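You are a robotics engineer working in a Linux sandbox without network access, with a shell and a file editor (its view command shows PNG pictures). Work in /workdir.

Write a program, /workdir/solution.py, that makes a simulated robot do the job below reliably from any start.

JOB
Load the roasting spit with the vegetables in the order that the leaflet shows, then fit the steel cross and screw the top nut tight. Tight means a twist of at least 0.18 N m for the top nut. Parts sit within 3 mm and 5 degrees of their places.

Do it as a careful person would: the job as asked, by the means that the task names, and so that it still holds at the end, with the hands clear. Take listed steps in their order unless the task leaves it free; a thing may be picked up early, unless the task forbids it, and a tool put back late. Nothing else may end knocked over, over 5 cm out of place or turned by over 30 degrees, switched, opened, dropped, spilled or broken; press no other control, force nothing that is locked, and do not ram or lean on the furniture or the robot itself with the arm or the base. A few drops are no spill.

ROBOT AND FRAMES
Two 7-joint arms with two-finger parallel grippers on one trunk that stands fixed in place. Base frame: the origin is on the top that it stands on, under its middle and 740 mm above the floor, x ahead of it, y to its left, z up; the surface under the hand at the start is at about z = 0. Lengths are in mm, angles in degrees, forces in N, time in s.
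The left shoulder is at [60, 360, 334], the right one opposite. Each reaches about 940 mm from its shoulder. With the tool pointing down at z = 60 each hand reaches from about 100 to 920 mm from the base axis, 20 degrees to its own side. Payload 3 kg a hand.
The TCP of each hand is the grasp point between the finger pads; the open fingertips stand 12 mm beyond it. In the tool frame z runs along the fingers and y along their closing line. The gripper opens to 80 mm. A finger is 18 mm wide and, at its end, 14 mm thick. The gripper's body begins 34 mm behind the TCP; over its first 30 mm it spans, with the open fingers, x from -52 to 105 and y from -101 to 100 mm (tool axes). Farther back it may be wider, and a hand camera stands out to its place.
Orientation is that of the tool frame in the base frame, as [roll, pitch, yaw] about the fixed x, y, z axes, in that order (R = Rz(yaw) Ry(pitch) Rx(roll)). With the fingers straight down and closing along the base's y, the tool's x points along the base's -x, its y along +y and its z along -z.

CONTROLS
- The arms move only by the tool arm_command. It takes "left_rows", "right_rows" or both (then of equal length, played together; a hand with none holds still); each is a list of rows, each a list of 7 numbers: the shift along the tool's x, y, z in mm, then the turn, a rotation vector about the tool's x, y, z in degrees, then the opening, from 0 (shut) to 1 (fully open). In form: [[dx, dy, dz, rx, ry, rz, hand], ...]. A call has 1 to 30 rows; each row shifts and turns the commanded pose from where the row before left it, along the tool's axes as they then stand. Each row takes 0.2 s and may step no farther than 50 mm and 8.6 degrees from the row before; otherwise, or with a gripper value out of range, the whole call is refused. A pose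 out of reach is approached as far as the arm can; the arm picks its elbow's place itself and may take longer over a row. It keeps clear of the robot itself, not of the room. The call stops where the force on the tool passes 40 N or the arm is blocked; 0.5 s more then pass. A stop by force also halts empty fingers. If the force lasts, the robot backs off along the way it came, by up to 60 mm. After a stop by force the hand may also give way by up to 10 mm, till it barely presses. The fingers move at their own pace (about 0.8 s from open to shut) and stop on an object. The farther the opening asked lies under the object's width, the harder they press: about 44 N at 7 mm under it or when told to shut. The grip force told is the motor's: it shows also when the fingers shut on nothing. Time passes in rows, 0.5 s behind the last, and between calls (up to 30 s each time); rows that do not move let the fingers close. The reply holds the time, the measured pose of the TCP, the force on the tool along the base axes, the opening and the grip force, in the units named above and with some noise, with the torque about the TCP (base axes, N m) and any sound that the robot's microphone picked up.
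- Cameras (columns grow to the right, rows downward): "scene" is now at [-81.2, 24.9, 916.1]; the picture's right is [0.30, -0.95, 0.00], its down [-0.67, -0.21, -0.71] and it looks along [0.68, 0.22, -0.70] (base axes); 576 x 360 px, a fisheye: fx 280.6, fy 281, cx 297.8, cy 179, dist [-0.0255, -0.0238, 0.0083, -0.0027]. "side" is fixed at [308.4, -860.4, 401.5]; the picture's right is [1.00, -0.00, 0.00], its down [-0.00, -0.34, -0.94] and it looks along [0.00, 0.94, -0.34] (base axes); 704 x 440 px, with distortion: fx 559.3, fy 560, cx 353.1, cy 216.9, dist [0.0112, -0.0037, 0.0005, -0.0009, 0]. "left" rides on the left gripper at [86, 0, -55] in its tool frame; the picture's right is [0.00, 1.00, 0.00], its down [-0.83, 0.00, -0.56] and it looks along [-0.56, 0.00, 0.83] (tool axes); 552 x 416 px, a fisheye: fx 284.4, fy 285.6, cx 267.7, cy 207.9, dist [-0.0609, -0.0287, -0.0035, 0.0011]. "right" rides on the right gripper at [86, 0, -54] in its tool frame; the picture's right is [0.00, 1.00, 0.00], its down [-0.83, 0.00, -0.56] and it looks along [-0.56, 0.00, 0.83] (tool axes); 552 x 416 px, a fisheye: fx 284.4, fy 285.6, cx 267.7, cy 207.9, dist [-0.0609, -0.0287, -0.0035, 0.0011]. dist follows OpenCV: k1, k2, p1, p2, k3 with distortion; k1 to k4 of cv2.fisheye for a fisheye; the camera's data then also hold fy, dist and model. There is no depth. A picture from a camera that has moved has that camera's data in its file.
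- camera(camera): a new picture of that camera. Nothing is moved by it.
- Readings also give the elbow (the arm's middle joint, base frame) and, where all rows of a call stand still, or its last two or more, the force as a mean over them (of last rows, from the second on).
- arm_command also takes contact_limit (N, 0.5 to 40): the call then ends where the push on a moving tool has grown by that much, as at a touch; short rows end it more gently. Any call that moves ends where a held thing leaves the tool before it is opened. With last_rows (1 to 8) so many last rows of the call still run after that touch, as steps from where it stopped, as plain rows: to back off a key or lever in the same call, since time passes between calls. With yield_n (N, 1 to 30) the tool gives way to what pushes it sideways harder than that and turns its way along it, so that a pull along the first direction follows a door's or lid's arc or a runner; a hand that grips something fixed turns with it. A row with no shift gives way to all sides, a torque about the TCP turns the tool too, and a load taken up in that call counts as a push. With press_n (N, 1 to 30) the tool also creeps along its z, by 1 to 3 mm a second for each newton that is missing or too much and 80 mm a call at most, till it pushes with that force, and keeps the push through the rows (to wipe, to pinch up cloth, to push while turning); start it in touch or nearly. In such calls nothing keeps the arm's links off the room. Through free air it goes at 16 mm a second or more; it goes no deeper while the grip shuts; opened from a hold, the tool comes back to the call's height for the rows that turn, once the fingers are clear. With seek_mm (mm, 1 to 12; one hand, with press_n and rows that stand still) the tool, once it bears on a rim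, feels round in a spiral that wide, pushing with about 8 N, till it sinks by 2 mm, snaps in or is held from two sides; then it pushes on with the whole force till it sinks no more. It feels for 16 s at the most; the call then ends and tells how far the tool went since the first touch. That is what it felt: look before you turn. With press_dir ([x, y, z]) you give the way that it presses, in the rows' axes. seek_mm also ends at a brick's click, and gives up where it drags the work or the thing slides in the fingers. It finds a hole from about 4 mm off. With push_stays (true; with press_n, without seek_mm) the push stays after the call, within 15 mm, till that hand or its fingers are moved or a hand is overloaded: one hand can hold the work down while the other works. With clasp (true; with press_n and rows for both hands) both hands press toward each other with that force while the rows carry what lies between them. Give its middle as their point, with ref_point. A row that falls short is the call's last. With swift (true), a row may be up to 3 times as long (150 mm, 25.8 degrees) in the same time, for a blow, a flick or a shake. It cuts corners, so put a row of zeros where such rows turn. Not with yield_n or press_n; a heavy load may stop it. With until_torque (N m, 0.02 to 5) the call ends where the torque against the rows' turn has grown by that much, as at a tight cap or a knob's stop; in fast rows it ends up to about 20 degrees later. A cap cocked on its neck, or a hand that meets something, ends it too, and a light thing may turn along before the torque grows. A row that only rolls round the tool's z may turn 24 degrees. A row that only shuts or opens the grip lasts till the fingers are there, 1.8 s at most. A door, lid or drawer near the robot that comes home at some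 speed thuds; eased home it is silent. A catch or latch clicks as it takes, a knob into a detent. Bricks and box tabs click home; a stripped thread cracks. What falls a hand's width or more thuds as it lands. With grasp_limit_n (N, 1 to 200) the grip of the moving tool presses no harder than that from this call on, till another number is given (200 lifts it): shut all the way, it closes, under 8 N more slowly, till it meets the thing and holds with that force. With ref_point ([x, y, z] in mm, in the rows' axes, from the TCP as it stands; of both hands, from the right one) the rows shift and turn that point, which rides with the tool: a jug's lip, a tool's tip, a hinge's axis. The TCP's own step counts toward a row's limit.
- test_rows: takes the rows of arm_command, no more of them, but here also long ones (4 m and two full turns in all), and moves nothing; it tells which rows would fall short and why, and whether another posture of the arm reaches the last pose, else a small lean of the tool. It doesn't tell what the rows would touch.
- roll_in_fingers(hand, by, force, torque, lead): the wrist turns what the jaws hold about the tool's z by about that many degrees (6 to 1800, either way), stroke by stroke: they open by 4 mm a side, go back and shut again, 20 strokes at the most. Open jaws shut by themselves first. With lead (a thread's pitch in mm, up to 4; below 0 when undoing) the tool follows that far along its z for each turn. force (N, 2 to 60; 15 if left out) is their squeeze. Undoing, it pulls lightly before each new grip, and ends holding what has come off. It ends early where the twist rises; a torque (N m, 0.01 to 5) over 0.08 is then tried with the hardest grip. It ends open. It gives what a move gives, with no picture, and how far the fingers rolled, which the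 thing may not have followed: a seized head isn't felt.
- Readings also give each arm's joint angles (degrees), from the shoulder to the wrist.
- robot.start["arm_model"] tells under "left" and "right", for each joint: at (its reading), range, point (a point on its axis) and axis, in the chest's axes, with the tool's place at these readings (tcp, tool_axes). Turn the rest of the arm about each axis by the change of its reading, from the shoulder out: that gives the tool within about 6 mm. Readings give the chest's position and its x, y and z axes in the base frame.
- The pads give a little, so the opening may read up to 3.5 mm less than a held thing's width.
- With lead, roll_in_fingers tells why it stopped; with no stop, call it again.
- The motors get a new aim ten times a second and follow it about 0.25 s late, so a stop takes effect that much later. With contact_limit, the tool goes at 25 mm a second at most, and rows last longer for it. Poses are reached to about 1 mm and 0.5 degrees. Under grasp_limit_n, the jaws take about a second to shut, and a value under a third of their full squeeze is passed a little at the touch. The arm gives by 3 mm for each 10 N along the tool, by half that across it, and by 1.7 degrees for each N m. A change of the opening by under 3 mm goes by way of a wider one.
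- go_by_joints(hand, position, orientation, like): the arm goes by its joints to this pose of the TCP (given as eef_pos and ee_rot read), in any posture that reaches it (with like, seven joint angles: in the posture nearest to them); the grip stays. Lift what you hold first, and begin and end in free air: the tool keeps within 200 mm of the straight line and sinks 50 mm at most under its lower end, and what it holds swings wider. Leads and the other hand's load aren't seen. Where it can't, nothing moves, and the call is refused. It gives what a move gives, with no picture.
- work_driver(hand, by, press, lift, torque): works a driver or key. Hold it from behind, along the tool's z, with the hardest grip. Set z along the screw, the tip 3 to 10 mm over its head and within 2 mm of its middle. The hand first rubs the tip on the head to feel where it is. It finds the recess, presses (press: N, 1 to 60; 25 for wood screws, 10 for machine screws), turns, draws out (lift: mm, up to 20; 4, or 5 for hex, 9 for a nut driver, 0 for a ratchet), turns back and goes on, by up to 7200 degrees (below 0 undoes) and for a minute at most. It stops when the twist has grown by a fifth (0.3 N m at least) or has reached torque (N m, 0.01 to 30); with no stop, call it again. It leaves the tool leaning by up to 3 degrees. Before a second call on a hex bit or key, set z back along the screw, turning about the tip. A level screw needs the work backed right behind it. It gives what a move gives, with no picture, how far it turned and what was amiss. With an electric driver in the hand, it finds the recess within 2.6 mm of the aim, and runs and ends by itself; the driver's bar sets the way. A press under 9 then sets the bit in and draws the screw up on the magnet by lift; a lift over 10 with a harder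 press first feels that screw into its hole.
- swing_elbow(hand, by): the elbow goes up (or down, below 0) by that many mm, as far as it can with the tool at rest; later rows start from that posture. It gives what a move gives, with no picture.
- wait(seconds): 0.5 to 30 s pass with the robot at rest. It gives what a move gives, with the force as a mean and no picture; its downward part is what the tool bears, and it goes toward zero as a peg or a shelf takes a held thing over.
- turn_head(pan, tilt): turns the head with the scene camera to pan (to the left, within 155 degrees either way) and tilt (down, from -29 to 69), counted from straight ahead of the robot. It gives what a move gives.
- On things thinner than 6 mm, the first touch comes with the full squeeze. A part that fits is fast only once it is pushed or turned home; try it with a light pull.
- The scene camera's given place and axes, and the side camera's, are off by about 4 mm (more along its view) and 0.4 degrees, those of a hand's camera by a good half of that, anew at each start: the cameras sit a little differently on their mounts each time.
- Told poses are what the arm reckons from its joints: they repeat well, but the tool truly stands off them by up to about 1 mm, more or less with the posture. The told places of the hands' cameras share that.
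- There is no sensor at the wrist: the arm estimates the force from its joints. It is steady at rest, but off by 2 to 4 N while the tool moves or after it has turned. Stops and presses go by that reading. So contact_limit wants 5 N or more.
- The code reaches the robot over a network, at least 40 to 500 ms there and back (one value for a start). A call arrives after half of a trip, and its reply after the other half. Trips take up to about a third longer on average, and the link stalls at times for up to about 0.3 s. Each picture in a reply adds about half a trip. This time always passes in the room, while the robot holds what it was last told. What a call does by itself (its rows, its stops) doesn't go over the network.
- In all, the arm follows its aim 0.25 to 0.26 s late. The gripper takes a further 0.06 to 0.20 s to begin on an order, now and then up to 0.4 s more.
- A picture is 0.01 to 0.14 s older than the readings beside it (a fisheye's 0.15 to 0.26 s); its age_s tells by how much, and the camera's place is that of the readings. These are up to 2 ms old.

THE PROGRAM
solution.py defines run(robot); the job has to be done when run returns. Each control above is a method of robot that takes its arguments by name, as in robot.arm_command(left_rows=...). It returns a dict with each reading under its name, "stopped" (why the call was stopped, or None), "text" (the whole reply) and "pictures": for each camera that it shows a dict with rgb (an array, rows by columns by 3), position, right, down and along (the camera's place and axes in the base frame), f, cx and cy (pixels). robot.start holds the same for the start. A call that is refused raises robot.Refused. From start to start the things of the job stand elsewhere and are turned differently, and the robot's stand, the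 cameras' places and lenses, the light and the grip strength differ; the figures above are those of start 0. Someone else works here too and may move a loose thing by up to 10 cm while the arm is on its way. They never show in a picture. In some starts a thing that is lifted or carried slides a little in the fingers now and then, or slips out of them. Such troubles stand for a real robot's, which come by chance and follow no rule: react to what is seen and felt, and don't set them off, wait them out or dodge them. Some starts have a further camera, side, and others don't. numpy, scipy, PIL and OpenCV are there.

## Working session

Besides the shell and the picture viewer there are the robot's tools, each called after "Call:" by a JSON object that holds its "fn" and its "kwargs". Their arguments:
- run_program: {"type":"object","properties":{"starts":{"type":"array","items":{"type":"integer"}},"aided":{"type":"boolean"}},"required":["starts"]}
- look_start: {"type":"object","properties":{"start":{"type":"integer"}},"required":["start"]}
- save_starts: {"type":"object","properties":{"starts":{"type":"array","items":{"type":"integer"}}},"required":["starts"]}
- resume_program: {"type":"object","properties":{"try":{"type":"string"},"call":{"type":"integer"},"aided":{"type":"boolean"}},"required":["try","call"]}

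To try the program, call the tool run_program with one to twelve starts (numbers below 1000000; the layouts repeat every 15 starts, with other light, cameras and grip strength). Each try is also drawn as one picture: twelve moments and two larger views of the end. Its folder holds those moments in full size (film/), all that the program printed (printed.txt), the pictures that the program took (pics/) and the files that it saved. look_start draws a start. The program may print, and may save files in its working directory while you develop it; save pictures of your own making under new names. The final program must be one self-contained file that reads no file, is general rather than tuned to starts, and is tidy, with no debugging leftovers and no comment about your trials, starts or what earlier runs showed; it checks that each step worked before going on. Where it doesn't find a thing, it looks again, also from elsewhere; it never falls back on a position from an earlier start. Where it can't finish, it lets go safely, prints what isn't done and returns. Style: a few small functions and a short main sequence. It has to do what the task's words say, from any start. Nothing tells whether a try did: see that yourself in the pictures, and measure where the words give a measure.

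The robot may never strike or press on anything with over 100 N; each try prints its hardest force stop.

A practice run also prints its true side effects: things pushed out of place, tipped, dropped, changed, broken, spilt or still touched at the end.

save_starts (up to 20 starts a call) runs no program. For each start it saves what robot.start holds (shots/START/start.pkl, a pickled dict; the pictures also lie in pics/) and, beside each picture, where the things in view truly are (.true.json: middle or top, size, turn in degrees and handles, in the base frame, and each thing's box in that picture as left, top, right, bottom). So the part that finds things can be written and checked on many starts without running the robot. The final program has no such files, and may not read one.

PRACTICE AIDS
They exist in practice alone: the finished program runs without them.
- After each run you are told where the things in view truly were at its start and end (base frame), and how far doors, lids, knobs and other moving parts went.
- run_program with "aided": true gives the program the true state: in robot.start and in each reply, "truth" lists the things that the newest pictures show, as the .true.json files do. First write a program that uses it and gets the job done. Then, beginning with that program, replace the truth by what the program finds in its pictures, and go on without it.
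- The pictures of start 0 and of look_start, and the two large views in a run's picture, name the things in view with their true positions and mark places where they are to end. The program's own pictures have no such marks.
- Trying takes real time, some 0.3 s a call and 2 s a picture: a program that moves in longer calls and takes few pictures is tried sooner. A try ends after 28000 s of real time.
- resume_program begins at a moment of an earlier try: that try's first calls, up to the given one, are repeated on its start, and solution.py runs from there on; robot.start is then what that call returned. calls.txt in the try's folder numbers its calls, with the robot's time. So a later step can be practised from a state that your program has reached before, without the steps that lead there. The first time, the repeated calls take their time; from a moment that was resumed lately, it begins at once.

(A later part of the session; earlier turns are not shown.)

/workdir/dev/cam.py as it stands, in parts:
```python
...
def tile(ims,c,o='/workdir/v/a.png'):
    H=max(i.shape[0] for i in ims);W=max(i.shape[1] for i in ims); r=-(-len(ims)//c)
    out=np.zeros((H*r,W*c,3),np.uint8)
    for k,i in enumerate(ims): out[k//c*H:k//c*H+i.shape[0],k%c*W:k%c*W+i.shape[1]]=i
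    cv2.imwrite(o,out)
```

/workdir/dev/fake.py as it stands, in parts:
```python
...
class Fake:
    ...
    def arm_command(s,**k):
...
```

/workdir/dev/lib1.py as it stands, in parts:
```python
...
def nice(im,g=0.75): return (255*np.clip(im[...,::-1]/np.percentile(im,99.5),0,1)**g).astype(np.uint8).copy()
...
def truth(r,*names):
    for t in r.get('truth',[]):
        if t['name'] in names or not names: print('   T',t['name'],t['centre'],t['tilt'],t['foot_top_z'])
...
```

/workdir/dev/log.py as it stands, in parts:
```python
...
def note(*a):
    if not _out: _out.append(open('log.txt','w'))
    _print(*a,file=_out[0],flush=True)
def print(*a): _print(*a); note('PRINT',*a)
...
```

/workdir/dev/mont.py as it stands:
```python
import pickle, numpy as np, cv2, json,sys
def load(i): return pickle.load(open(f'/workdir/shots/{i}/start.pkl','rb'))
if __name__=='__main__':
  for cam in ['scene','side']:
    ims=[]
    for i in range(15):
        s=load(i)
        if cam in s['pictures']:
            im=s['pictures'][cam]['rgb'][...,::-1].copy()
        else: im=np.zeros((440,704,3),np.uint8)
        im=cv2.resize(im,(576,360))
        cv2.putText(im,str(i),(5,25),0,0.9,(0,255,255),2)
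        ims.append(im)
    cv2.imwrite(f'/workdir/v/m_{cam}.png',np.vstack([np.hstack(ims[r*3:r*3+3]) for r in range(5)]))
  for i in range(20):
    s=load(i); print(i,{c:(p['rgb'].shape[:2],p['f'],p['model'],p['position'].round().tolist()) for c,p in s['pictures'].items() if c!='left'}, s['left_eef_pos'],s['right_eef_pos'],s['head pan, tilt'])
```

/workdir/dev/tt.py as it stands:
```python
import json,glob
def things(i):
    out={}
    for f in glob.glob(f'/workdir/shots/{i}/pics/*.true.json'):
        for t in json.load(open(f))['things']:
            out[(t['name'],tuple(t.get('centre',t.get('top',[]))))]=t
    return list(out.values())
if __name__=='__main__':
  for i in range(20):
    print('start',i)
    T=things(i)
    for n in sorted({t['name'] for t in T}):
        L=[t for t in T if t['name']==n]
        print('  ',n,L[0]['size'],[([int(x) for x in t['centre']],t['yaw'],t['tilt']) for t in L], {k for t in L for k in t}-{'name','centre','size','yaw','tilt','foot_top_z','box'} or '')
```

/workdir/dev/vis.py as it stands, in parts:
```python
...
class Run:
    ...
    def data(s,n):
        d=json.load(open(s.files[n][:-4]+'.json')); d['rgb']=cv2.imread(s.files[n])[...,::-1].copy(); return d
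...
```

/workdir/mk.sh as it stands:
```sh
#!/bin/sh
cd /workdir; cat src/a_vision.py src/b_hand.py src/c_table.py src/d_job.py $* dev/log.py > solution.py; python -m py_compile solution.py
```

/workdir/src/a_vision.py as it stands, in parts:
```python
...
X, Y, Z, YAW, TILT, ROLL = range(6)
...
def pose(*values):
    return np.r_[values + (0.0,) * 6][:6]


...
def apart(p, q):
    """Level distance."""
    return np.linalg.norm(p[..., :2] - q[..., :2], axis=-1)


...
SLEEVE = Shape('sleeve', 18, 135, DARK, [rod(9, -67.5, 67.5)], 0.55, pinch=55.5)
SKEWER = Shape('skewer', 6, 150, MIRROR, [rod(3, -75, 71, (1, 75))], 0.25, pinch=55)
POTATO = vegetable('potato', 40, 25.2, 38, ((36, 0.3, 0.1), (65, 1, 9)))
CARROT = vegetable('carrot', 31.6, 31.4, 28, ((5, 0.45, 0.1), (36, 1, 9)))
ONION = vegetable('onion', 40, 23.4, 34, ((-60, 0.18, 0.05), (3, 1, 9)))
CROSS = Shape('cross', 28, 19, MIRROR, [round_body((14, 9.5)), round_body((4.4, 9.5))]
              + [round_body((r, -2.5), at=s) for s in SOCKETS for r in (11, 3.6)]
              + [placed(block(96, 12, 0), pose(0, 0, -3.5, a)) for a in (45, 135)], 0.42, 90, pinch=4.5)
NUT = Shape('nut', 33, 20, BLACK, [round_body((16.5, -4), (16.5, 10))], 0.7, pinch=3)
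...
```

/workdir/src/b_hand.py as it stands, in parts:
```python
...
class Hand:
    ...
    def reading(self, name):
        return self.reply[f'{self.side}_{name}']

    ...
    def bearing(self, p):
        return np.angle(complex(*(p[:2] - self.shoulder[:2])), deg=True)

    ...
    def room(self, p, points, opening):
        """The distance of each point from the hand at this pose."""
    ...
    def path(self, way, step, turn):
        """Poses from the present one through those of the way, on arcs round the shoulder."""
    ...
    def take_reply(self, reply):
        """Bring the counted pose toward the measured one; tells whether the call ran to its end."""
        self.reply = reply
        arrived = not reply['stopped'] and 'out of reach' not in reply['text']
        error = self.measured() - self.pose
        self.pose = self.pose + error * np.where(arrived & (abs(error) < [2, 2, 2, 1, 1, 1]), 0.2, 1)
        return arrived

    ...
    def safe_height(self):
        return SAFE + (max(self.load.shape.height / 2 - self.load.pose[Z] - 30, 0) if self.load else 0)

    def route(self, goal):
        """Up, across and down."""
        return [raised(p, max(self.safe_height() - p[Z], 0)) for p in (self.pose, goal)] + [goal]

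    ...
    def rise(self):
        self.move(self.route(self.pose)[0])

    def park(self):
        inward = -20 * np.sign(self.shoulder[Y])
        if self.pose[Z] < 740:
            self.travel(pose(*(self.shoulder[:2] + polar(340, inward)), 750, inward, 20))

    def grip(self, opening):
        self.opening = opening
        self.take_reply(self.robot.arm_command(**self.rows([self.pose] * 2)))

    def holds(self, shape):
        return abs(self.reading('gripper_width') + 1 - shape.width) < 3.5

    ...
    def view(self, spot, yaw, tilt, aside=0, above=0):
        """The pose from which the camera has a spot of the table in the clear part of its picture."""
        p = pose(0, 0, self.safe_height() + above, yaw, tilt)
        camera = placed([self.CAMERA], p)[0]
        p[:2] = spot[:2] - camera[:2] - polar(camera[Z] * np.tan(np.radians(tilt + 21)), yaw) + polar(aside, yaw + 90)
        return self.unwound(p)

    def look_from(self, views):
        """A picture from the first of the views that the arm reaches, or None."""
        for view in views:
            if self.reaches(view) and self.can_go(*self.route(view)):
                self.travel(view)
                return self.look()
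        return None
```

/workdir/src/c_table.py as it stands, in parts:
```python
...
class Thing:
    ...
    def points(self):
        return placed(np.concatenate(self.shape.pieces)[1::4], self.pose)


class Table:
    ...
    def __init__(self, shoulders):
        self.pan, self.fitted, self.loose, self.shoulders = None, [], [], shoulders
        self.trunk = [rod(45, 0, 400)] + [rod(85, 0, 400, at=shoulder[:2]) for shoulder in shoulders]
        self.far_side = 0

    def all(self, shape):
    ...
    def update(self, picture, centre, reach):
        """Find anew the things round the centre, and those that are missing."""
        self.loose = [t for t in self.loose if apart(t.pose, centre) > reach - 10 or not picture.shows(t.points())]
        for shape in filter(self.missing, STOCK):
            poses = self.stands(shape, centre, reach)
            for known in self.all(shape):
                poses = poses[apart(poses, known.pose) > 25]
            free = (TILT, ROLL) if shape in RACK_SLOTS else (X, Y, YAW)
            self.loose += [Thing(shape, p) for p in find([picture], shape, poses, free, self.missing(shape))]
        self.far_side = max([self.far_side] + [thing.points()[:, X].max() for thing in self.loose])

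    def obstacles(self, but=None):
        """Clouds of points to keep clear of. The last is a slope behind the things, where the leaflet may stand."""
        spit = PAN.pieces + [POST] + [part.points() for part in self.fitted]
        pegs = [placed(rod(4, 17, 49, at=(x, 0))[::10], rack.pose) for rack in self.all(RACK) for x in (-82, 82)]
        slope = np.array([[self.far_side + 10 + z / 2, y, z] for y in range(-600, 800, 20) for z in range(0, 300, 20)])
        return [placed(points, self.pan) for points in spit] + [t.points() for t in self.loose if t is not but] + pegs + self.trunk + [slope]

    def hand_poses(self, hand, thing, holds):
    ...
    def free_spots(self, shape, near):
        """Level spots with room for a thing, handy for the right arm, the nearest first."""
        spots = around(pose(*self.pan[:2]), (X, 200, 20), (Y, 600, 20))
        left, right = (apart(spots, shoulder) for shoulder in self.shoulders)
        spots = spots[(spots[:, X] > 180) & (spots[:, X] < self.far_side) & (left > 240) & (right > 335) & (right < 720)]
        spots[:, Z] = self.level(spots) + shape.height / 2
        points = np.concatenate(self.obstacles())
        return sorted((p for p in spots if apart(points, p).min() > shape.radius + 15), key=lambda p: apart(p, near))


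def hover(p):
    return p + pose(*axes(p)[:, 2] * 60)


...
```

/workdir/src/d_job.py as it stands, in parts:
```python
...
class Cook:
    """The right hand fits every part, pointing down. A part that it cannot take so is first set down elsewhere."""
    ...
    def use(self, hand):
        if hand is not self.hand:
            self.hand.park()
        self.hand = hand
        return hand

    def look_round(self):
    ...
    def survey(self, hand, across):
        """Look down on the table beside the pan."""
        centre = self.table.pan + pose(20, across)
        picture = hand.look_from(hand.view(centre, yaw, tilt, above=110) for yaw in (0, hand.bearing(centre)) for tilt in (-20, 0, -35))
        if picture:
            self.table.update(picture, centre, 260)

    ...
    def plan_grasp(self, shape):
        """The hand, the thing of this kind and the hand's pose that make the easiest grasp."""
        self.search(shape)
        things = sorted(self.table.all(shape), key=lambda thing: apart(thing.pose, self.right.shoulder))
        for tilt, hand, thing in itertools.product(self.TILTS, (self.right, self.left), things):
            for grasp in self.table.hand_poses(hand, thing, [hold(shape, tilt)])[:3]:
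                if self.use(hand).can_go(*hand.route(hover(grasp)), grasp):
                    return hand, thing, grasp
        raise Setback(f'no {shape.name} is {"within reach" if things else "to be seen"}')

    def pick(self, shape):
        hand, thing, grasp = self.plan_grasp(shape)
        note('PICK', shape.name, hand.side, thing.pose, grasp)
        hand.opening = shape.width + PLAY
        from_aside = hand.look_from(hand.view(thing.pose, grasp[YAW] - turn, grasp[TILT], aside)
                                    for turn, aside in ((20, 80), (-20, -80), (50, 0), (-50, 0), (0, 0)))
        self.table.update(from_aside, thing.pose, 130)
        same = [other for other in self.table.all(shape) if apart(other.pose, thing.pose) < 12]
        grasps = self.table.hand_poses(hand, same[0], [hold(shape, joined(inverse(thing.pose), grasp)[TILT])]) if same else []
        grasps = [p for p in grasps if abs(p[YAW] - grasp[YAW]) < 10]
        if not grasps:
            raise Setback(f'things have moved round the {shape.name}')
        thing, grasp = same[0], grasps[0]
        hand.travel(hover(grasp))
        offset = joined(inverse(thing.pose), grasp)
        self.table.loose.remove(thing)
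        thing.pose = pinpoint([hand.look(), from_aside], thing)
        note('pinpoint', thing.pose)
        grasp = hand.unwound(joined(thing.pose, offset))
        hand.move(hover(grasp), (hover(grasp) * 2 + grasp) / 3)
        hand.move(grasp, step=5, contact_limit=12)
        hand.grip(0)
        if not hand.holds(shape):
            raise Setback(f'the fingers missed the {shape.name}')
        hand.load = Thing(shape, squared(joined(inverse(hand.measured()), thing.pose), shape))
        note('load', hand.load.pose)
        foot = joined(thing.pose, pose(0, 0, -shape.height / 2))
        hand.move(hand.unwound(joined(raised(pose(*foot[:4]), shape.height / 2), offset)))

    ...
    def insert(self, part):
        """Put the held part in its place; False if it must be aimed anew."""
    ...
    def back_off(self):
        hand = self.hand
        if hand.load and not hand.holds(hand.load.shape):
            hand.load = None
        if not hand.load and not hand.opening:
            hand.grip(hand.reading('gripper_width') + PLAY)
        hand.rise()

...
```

View /workdir/v/a.png

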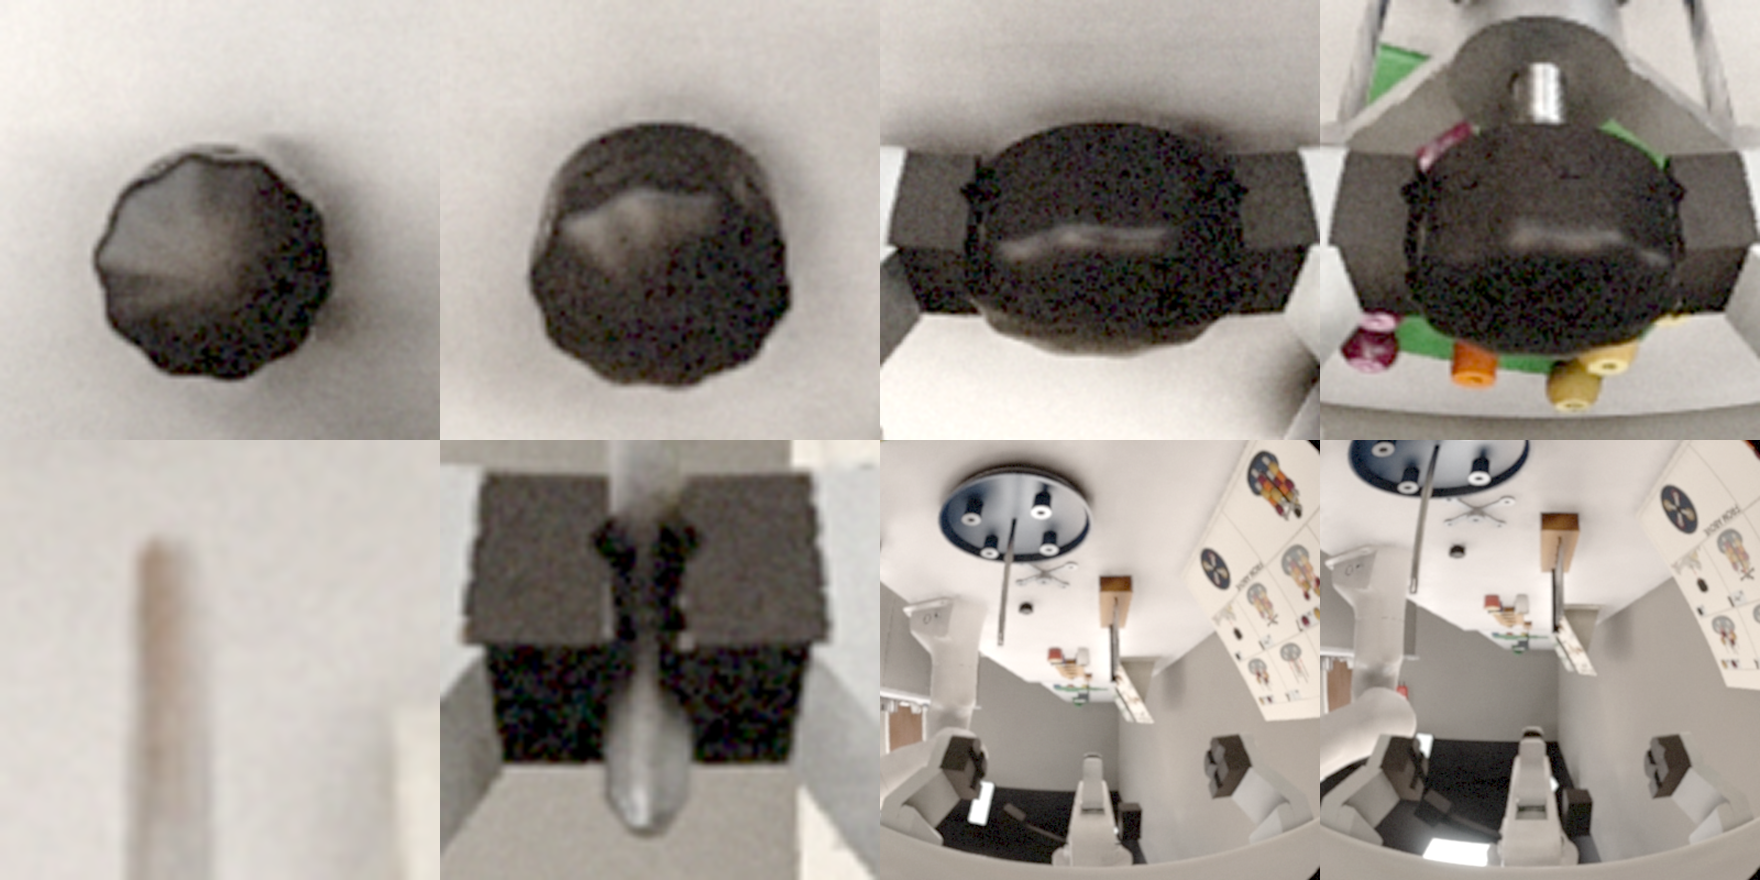

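```bash
cd /workdir; python - <<'E'
import re
def sub(f,a,b):
    s=open(f).read(); assert a in s,a; open(f,'w').write(s.replace(a,b))
B,C,D='src/b_hand.py','src/c_table.py','src/d_job.py'
sub(B,"abs(self.reading('gripper_width') + 1 - shape.width) < 3.5","0.85 * shape.width - 2 < self.reading('gripper_width') < shape.width + 3")
sub(B,"    def grip(self, opening):","""    def lift_elbow(self):
        if abs(self.reading('joint angles')[2]) > 15:
            self.take_reply(self.robot.swing_elbow(hand=self.side, by=150))

    def grip(self, opening):""")
sub(C,"        self.far_side = 0\n","        self.extent = np.zeros(3)\n")
sub(C,"self.far_side = max([self.far_side] + [thing.points()[:, X].max() for thing in self.loose])","self.extent = np.max([self.extent] + [thing.points().max(axis=0) for thing in self.loose], axis=0)")
sub(C,"""        slope = np.array([[self.far_side + 10 + z / 2, y, z] for y in range(-600, 800, 20) for z in range(0, 300, 20)])
""","""        slope = np.array([[self.extent[X] + 10 + z / 2, y, z] for y in range(-600, 800, 20) for z in range(0, 300, 20)])
        wall = np.array([[x, self.extent[Y] + 95, z] for x in range(0, 700, 30) for z in range(0, 600, 30)])
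""")
sub(C,"self.trunk + [slope]\n","""self.trunk + [slope, wall]

    def has_room(self, hand, p):
        return hand.room(p, np.concatenate(self.obstacles()), 80).min() > 3
""")
sub(C,"self.far_side)","self.extent[X] - 40)")
sub(D,"""        from_aside = hand.look_from(hand.view(thing.pose, grasp[YAW] - turn, grasp[TILT], aside)
                                    for turn, aside in ((20, 80), (-20, -80), (50, 0), (-50, 0), (0, 0)))
""","""        views = [hand.view(thing.pose, grasp[YAW] - turn, grasp[TILT], aside) for turn, aside in ((20, 80), (-20, -80), (50, 0), (-50, 0), (0, 0))]
        from_aside = hand.look_from([view for view in views if self.table.has_room(hand, view)] + [hand.route(hover(grasp))[1]])
        hand.lift_elbow()
""")
sub(D,"""        self.table.loose.remove(thing)
        thing.pose = pin""","        thing.pose = pin")
sub(D,"        note('load', hand.load.pose)\n","        note('load', hand.load.pose)\n        self.table.loose.remove(thing)\n")
sub(D,"""        for tilt, hand, thing in itertools.product(self.TILTS, (self.right, self.left), things):
""","""        for tilt, hand, thing in itertools.product(self.TILTS, (self.right, self.left), things):
            if tilt and apart(thing.pose, hand.shoulder) > 400:
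                continue
""")
E
cat > dev/e9.py <<'E'

def run(robot):
    cook=Cook(robot); cook.look_round(); rng=np.random.default_rng(int(cook.table.pan[0]))
    for shape in [ONION,CARROT,POTATO,ONION,CARROT,NUT,CROSS,SLEEVE,SKEWER,SKEWER]:
        try: cook.pick(shape)
        except Setback as e: print(e); cook.back_off(); continue
        h=cook.hand; path=h.path(h.route(pose(*cook.table.pan[:2],h.safe_height(),*h.pose[3:]))[:2],45,8); k=int(rng.integers(3,7)); path=path[:k+3]
        rows=h.rows(path); h.opening=shape.width+20
        for r in rows[h.side+'_rows'][k:]: r[6]=h.opening/80
        note('DROP',shape.name,k); h.pose=path[-1]; h.take_reply(robot.arm_command(**rows)); h.load=None; h.rise()
    for hand, across in (cook.right, -240), (cook.right, 0), (cook.left, 300): cook.survey(cook.use(hand),across)
    h=cook.use(cook.right)
    for dx,dy in (100,-250),(-30,-250),(0,200):
        c=cook.table.pan+pose(dx,dy)
        for yaw in -50,30: h.look_from(h.view(c,h.bearing(c)+yaw,t) for t in(0,-35))
    h.park()
E
./mk.sh dev/e9.py; python - <<'E'
import sys; sys.path.insert(0,'/workdir/dev')
from tt import things
for i in range(15):
    T=things(i); p=[t for t in T if 'pan' in t['name']][0]['centre']; print(i,p[1],max(t['centre'][1] for t in T)-p[1],end=' | ')
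E
```

```text
0 -10.0 396.0 | 1 -25.0 404.0 | 2 -23.0 397.0 | 3 -13.0 425.0 | 4 -20.0 420.0 | 5 -20.0 412.0 | 6 -35.0 391.0 | 7 265.0 448.0 | 8 269.0 433.0 | 9 177.0 418.0 | 10 -22.0 459.0 | 11 -4.0 429.0 | 12 89.0 431.0 | 13 -7.0 380.0 | 14 -15.0 407.0 | 
```

Call:
{"fn": "run_program", "kwargs": {"starts": [0,1,3,4], "aided": true}}

```text
start 0: the program ran to its end; ended at 393 s after 193 calls; force stops 0; side effects: none; picture: runs/010_start0/film.png
truly, at the start (base frame, mm): spit pan middle [282.0, -10.0, 88.0], turned -91.0 degrees; post sleeve middle [427.0, -395.0, 101.0], turned -88.0 degrees; skewer middle [423.0, -229.0, 81.0], turned -88.0 degrees; new potato middle [190.0, 220.0, 27.0], turned -108.0 degrees; carrot chunk middle [259.0, 194.0, 22.0], turned -108.0 degrees; red onion middle [329.0, 168.0, 25.0], turned -108.0 degrees; skewer middle [424.0, -269.0, 81.0], turned -88.0 degrees; red onion middle [347.0, 242.0, 25.0], turned -28.0 degrees; carrot chunk middle [278.0, 268.0, 22.0], turned -28.0 degrees; new potato middle [208.0, 294.0, 27.0], turned -28.0 degrees; skewer middle [425.0, -309.0, 81.0], turned -88.0 degrees; new potato middle [238.0, 365.0, 27.0], turned 52.0 degrees; carrot chunk middle [307.0, 338.0, 22.0], turned 52.0 degrees; red onion middle [376.0, 312.0, 25.0], turned 52.0 degrees; skewer middle [427.0, -349.0, 81.0], turned -88.0 degrees; red onion middle [395.0, 386.0, 25.0], turned 132.0 degrees
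truly, at the end (base frame, mm): spit pan middle [282.0, -10.0, 88.0], turned -91.0 degrees; post sleeve middle [603.0, -315.0, 9.0], turned -141.0 degrees; skewer middle [422.0, -230.0, 81.0], turned -89.0 degrees; new potato middle [251.0, 229.0, 28.0], turned -62.0 degrees; carrot chunk middle [256.0, 127.0, 15.0], turned -10.0 degrees; red onion middle [427.0, 129.0, 17.0], turned -89.0 degrees; skewer middle [423.0, -270.0, 81.0], turned -89.0 degrees; red onion middle [354.0, 244.0, 25.0], turned -28.0 degrees; carrot chunk middle [278.0, 268.0, 22.0], turned -28.0 degrees; new potato middle [208.0, 294.0, 27.0], turned -28.0 degrees; skewer middle [345.0, -310.0, 23.0], turned -92.0 degrees; new potato middle [238.0, 365.0, 27.0], turned 52.0 degrees; carrot chunk middle [307.0, 338.0, 22.0], turned 52.0 degrees; red onion middle [376.0, 312.0, 25.0], turned 52.0 degrees; skewer middle [339.0, -307.0, 3.0], turned 35.0 degrees; red onion middle [395.0, 386.0, 25.0], turned 132.0 degrees
the right arm stopped short: stopped in row 7 (right hand): the force on the tool changed by as much as was asked; the commanded pose now lies on the row's line, as far along as the tool got

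start 1: the program ran to its end; ended at 378 s after 182 calls; force stops 0; side effects: none; picture: runs/010_start1/film.png
truly, at the start (base frame, mm): spit pan middle [271.0, -25.0, 88.0], turned -99.0 degrees; post sleeve middle [389.0, -399.0, 101.0], turned -97.0 degrees; skewer middle [410.0, -235.0, 81.0], turned -97.0 degrees; new potato middle [177.0, 232.0, 27.0], turned -114.0 degrees; carrot chunk middle [244.0, 200.0, 22.0], turned -114.0 degrees; red onion middle [311.0, 168.0, 25.0], turned -114.0 degrees; skewer middle [405.0, -275.0, 81.0], turned -97.0 degrees; red onion middle [335.0, 240.0, 25.0], turned -34.0 degrees; carrot chunk middle [269.0, 272.0, 22.0], turned -34.0 degrees; new potato middle [202.0, 304.0, 27.0], turned -34.0 degrees; skewer middle [401.0, -314.0, 81.0], turned -97.0 degrees; new potato middle [238.0, 372.0, 27.0], turned 46.0 degrees; carrot chunk middle [305.0, 339.0, 22.0], turned 46.0 degrees; red onion middle [371.0, 307.0, 25.0], turned 46.0 degrees; skewer middle [396.0, -354.0, 81.0], turned -97.0 degrees; red onion middle [396.0, 379.0, 25.0], turned 126.0 degrees
truly, at the end (base frame, mm): spit pan middle [271.0, -25.0, 88.0], turned -99.0 degrees; post sleeve middle [400.0, -325.0, 101.0], turned -95.0 degrees; skewer middle [410.0, -235.0, 81.0], turned -97.0 degrees; new potato middle [203.0, 187.0, 27.0], turned -114.0 degrees; carrot chunk middle [263.0, 119.0, 14.0], turned -114.0 degrees; red onion middle [297.0, 92.0, 17.0], turned -113.0 degrees; skewer middle [405.0, -275.0, 81.0], turned -97.0 degrees; red onion middle [315.0, 154.0, 25.0], turned -33.0 degrees; carrot chunk middle [269.0, 272.0, 22.0], turned -34.0 degrees; new potato middle [202.0, 304.0, 27.0], turned -34.0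 degrees; skewer middle [401.0, -310.0, 81.0], turned -97.0 degrees; new potato middle [238.0, 372.0, 27.0], turned 46.0 degrees; carrot chunk middle [305.0, 339.0, 22.0], turned 46.0 degrees; red onion middle [371.0, 307.0, 25.0], turned 46.0 degrees; skewer middle [308.0, -341.0, 3.0], turned 134.0 degrees; red onion middle [396.0, 379.0, 25.0], turned 126.0 degrees
things have moved round the carrot
things have moved round the skewer

start 3: the program ran to its end; ended at 383 s after 193 calls; force stops 0; side effects: none; picture: runs/010_start3/film.png
truly, at the start (base frame, mm): spit pan middle [287.0, -13.0, 88.0], turned -81.0 degrees; post sleeve middle [413.0, -355.0, 101.0], turned -81.0 degrees; skewer middle [390.0, -191.0, 81.0], turned -81.0 degrees; new potato middle [242.0, 223.0, 27.0], turned -102.0 degrees; carrot chunk middle [314.0, 205.0, 22.0], turned -102.0 degrees; red onion middle [386.0, 188.0, 25.0], turned -102.0 degrees; skewer middle [396.0, -231.0, 81.0], turned -81.0 degrees; red onion middle [395.0, 263.0, 25.0], turned -22.0 degrees; carrot chunk middle [323.0, 281.0, 22.0], turned -22.0 degrees; new potato middle [251.0, 299.0, 27.0], turned -22.0 degrees; skewer middle [402.0, -270.0, 81.0], turned -81.0 degrees; new potato middle [273.0, 372.0, 27.0], turned 58.0 degrees; carrot chunk middle [345.0, 354.0, 22.0], turned 58.0 degrees; red onion middle [416.0, 336.0, 25.0], turned 58.0 degrees; skewer middle [408.0, -310.0, 81.0], turned -81.0 degrees; red onion middle [426.0, 412.0, 25.0], turned 138.0 degrees
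truly, at the end (base frame, mm): spit pan middle [287.0, -13.0, 88.0], turned -81.0 degrees; post sleeve middle [491.0, -354.0, 28.0], turned -102.0 degrees; skewer middle [389.0, -191.0, 81.0], turned -82.0 degrees; new potato middle [272.0, 141.0, 18.0], turned 135.0 degrees; carrot chunk middle [310.0, 123.0, 14.0], turned -100.0 degrees; red onion middle [401.0, 120.0, 19.0], turned 75.0 degrees; skewer middle [390.0, -230.0, 81.0], turned -86.0 degrees; red onion middle [395.0, 263.0, 25.0], turned -22.0 degrees; carrot chunk middle [323.0, 281.0, 22.0], turned -22.0 degrees; new potato middle [251.0, 299.0, 27.0], turned -22.0 degrees; skewer middle [322.0, -286.0, 3.0], turned 158.0 degrees; new potato middle [273.0, 372.0, 27.0], turned 58.0 degrees; carrot chunk middle [345.0, 354.0, 22.0], turned 58.0 degrees; red onion middle [416.0, 336.0, 25.0], turned 58.0 degrees; skewer middle [420.0, -260.0, 37.0], turned 9.0 degrees; red onion middle [426.0, 412.0, 25.0], turned 138.0 degrees
the right arm stopped short: stopped in row 5 (right hand): the force on the tool changed by as much as was asked; the commanded pose now lies on the row's line, as far along as the tool got

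start 4: the program ran to its end; ended at 399 s after 195 calls; force stops 0; side effects: none; picture: runs/010_start4/film.png
truly, at the start (base frame, mm): spit pan middle [261.0, -20.0, 88.0], turned -83.0 degrees; post sleeve middle [425.0, -258.0, 101.0], turned -91.0 degrees; skewer middle [428.0, -93.0, 81.0], turned -91.0 degrees; new potato middle [259.0, 167.0, 27.0], turned -85.0 degrees; carrot chunk middle [333.0, 170.0, 22.0], turned -85.0 degrees; red onion middle [407.0, 174.0, 25.0], turned -85.0 degrees; skewer middle [428.0, -133.0, 81.0], turned -91.0 degrees; red onion middle [395.0, 249.0, 25.0], turned -5.0 degrees; carrot chunk middle [321.0, 246.0, 22.0], turned -5.0 degrees; new potato middle [247.0, 243.0, 27.0], turned -5.0 degrees; skewer middle [427.0, -173.0, 81.0], turned -91.0 degrees; new potato middle [247.0, 319.0, 27.0], turned 75.0 degrees; carrot chunk middle [321.0, 322.0, 22.0], turned 75.0 degrees; red onion middle [395.0, 325.0, 25.0], turned 75.0 degrees; skewer middle [427.0, -213.0, 81.0], turned -91.0 degrees; red onion middle [383.0, 400.0, 25.0], turned 155.0 degrees
truly, at the end (base frame, mm): spit pan middle [261.0, -20.0, 88.0], turned -83.0 degrees; post sleeve middle [488.0, -194.0, 9.0], turned -176.0 degrees; skewer middle [426.0, -93.0, 81.0], turned -91.0 degrees; new potato middle [259.0, 166.0, 27.0], turned -82.0 degrees; carrot chunk middle [303.0, 85.0, 14.0], turned -84.0 degrees; red onion middle [406.0, 55.0, 17.0], turned -171.0 degrees; skewer middle [426.0, -133.0, 81.0], turned -91.0 degrees; red onion middle [395.0, 249.0, 25.0], turned -5.0 degrees; carrot chunk middle [321.0, 246.0, 22.0], turned -9.0 degrees; new potato middle [247.0, 243.0, 27.0], turned -5.0 degrees; skewer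 middle [346.0, -171.0, 23.0], turned -77.0 degrees; new potato middle [247.0, 319.0, 27.0], turned 75.0 degrees; carrot chunk middle [321.0, 322.0, 22.0], turned 75.0 degrees; red onion middle [395.0, 325.0, 25.0], turned 75.0 degrees; skewer middle [352.0, -233.0, 24.0], turned -65.0 degrees; red onion middle [383.0, 400.0, 25.0], turned 155.0 degrees
```

```bash
cd /workdir/dev; grep -h -B3 "PRINT the right arm" ../runs/010*/log.txt | cut -c1-190; grep -h swin ../runs/010_start0/log.txt | head -3 | cut -c1-260; python - <<'E'
from vis import *
ims=[]
for s in (0,1,3,4):
    r=Run(f'010_start{s}'); last=max(n for n in r.ns if 'left' in r.files[n]); i=r.ns.index(last); print(s,r.ns[i-2:],[(t['name'][-6:],t['tilt']) for t in r.truth[r.ns[i-1]] if t['tilt']>5])
    for n in r.ns[i-2],r.ns[i],r.ns[i+1]:
        im=nice(r.data(n)['rgb'])[::-1,::-1].copy(); cv2.putText(im,f'{s}:{n}',(5,20),0,.7,(0,255,0),2); ims.append(im)
tile(ims,3)
E
```

```text
pinpoint [277.2 268.3  23.5   0.9   0.    0. ]
   #97 165s/252 arm_ r  [276.8, 268.3, 68.7] [179.8, -0.1, -59.0] F [-2.5, -1.7, 0.5] Mz 0.12 w 49.4 0.0 q [55, 42, 17, 99, -18, 41, -39]
   #98 167s/254 arm_ r {'contact_limit': 12} [277.1, 268.7, 53.2] [179.6, -0.1, -59.0] F [1.6, -0.3, 1.5] Mz -0.21 w 49.4 0.0 q [55, 44, 17, 98, -18, 40, -39] stopped in row 7 (right hand): 
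PRINT the right arm stopped short: stopped in row 7 (right hand): the force on the tool changed by as much as was asked; the commanded pose now lies on the row's line, as far along as the to
--
pinpoint [310.4 122.4  14.5   2.3   0.    0. ]
   #94 161s/243 arm_ r  [310.0, 122.5, 59.7] [179.8, 0.1, -102.7] F [0.4, 1.9, -0.3] Mz -0.15 w 49.2 0.0 q [56, 27, 6, 128, -6, 25, -11]
   #95 163s/245 arm_ r {'contact_limit': 12} [310.1, 122.3, 47.3] [179.7, 0.1, -102.7] F [1.5, -3.0, 2.2] Mz -0.01 w 49.2 0.4 q [56, 29, 6, 127, -6, 24, -11] stopped in row 5 (right hand): t
PRINT the right arm stopped short: stopped in row 5 (right hand): the force on the tool changed by as much as was asked; the commanded pose now lies on the row's line, as far along as the to
   #41 90s/142 swin r {'hand': 'right', 'by': 150} [254.7, 132.6, 225.3] [-179.8, -0.1, -80.3] F [-2.5, -2.1, -1.7] Mz -0.04 w 58.1 0.0 q [38, 6, 30, 129, -4, 46, -28] right hand out of reach, approached as far as the arm can: row 1
   #54 106s/166 swin r {'hand': 'right', 'by': 150} [177.5, 180.9, 225.3] [179.9, 0.1, -95.2] F [1.5, 1.6, 0.5] Mz 0.19 w 49.4 0.0 q [42, 11, 36, 124, -8, 47, -1] right hand out of reach, approached as far as the arm can: row 1
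   #68 123s/191 swin r {'hand': 'right', 'by': 150} [268.0, 247.9, 225.1] [-180.0, -0.3, -55.3] F [-1.5, 0.5, -1.9] Mz 0.17 w 58.1 0.0 q [52, 24, 22, 104, -11, 54, -47] right hand out of reach, approached as far as the arm can: row 1
0 [166, 169, 173, 177, 180, 183, 186, 189, 192] [('sleeve', 90), ('potato', 120), (' chunk', 90), ('skewer', 106), ('skewer', 90)]
1 [155, 158, 162, 166, 169, 172, 175, 178, 181] [('skewer', 90)]
3 [166, 169, 173, 177, 180, 183, 186, 189, 192] [('sleeve', 107), ('potato', 90), (' onion', 90), ('skewer', 90), ('skewer', 90)]
4 [168, 171, 175, 179, 182, 185, 188, 191, 194] [('sleeve', 90), (' onion', 180), ('skewer', 106), ('skewer', 107)]
```

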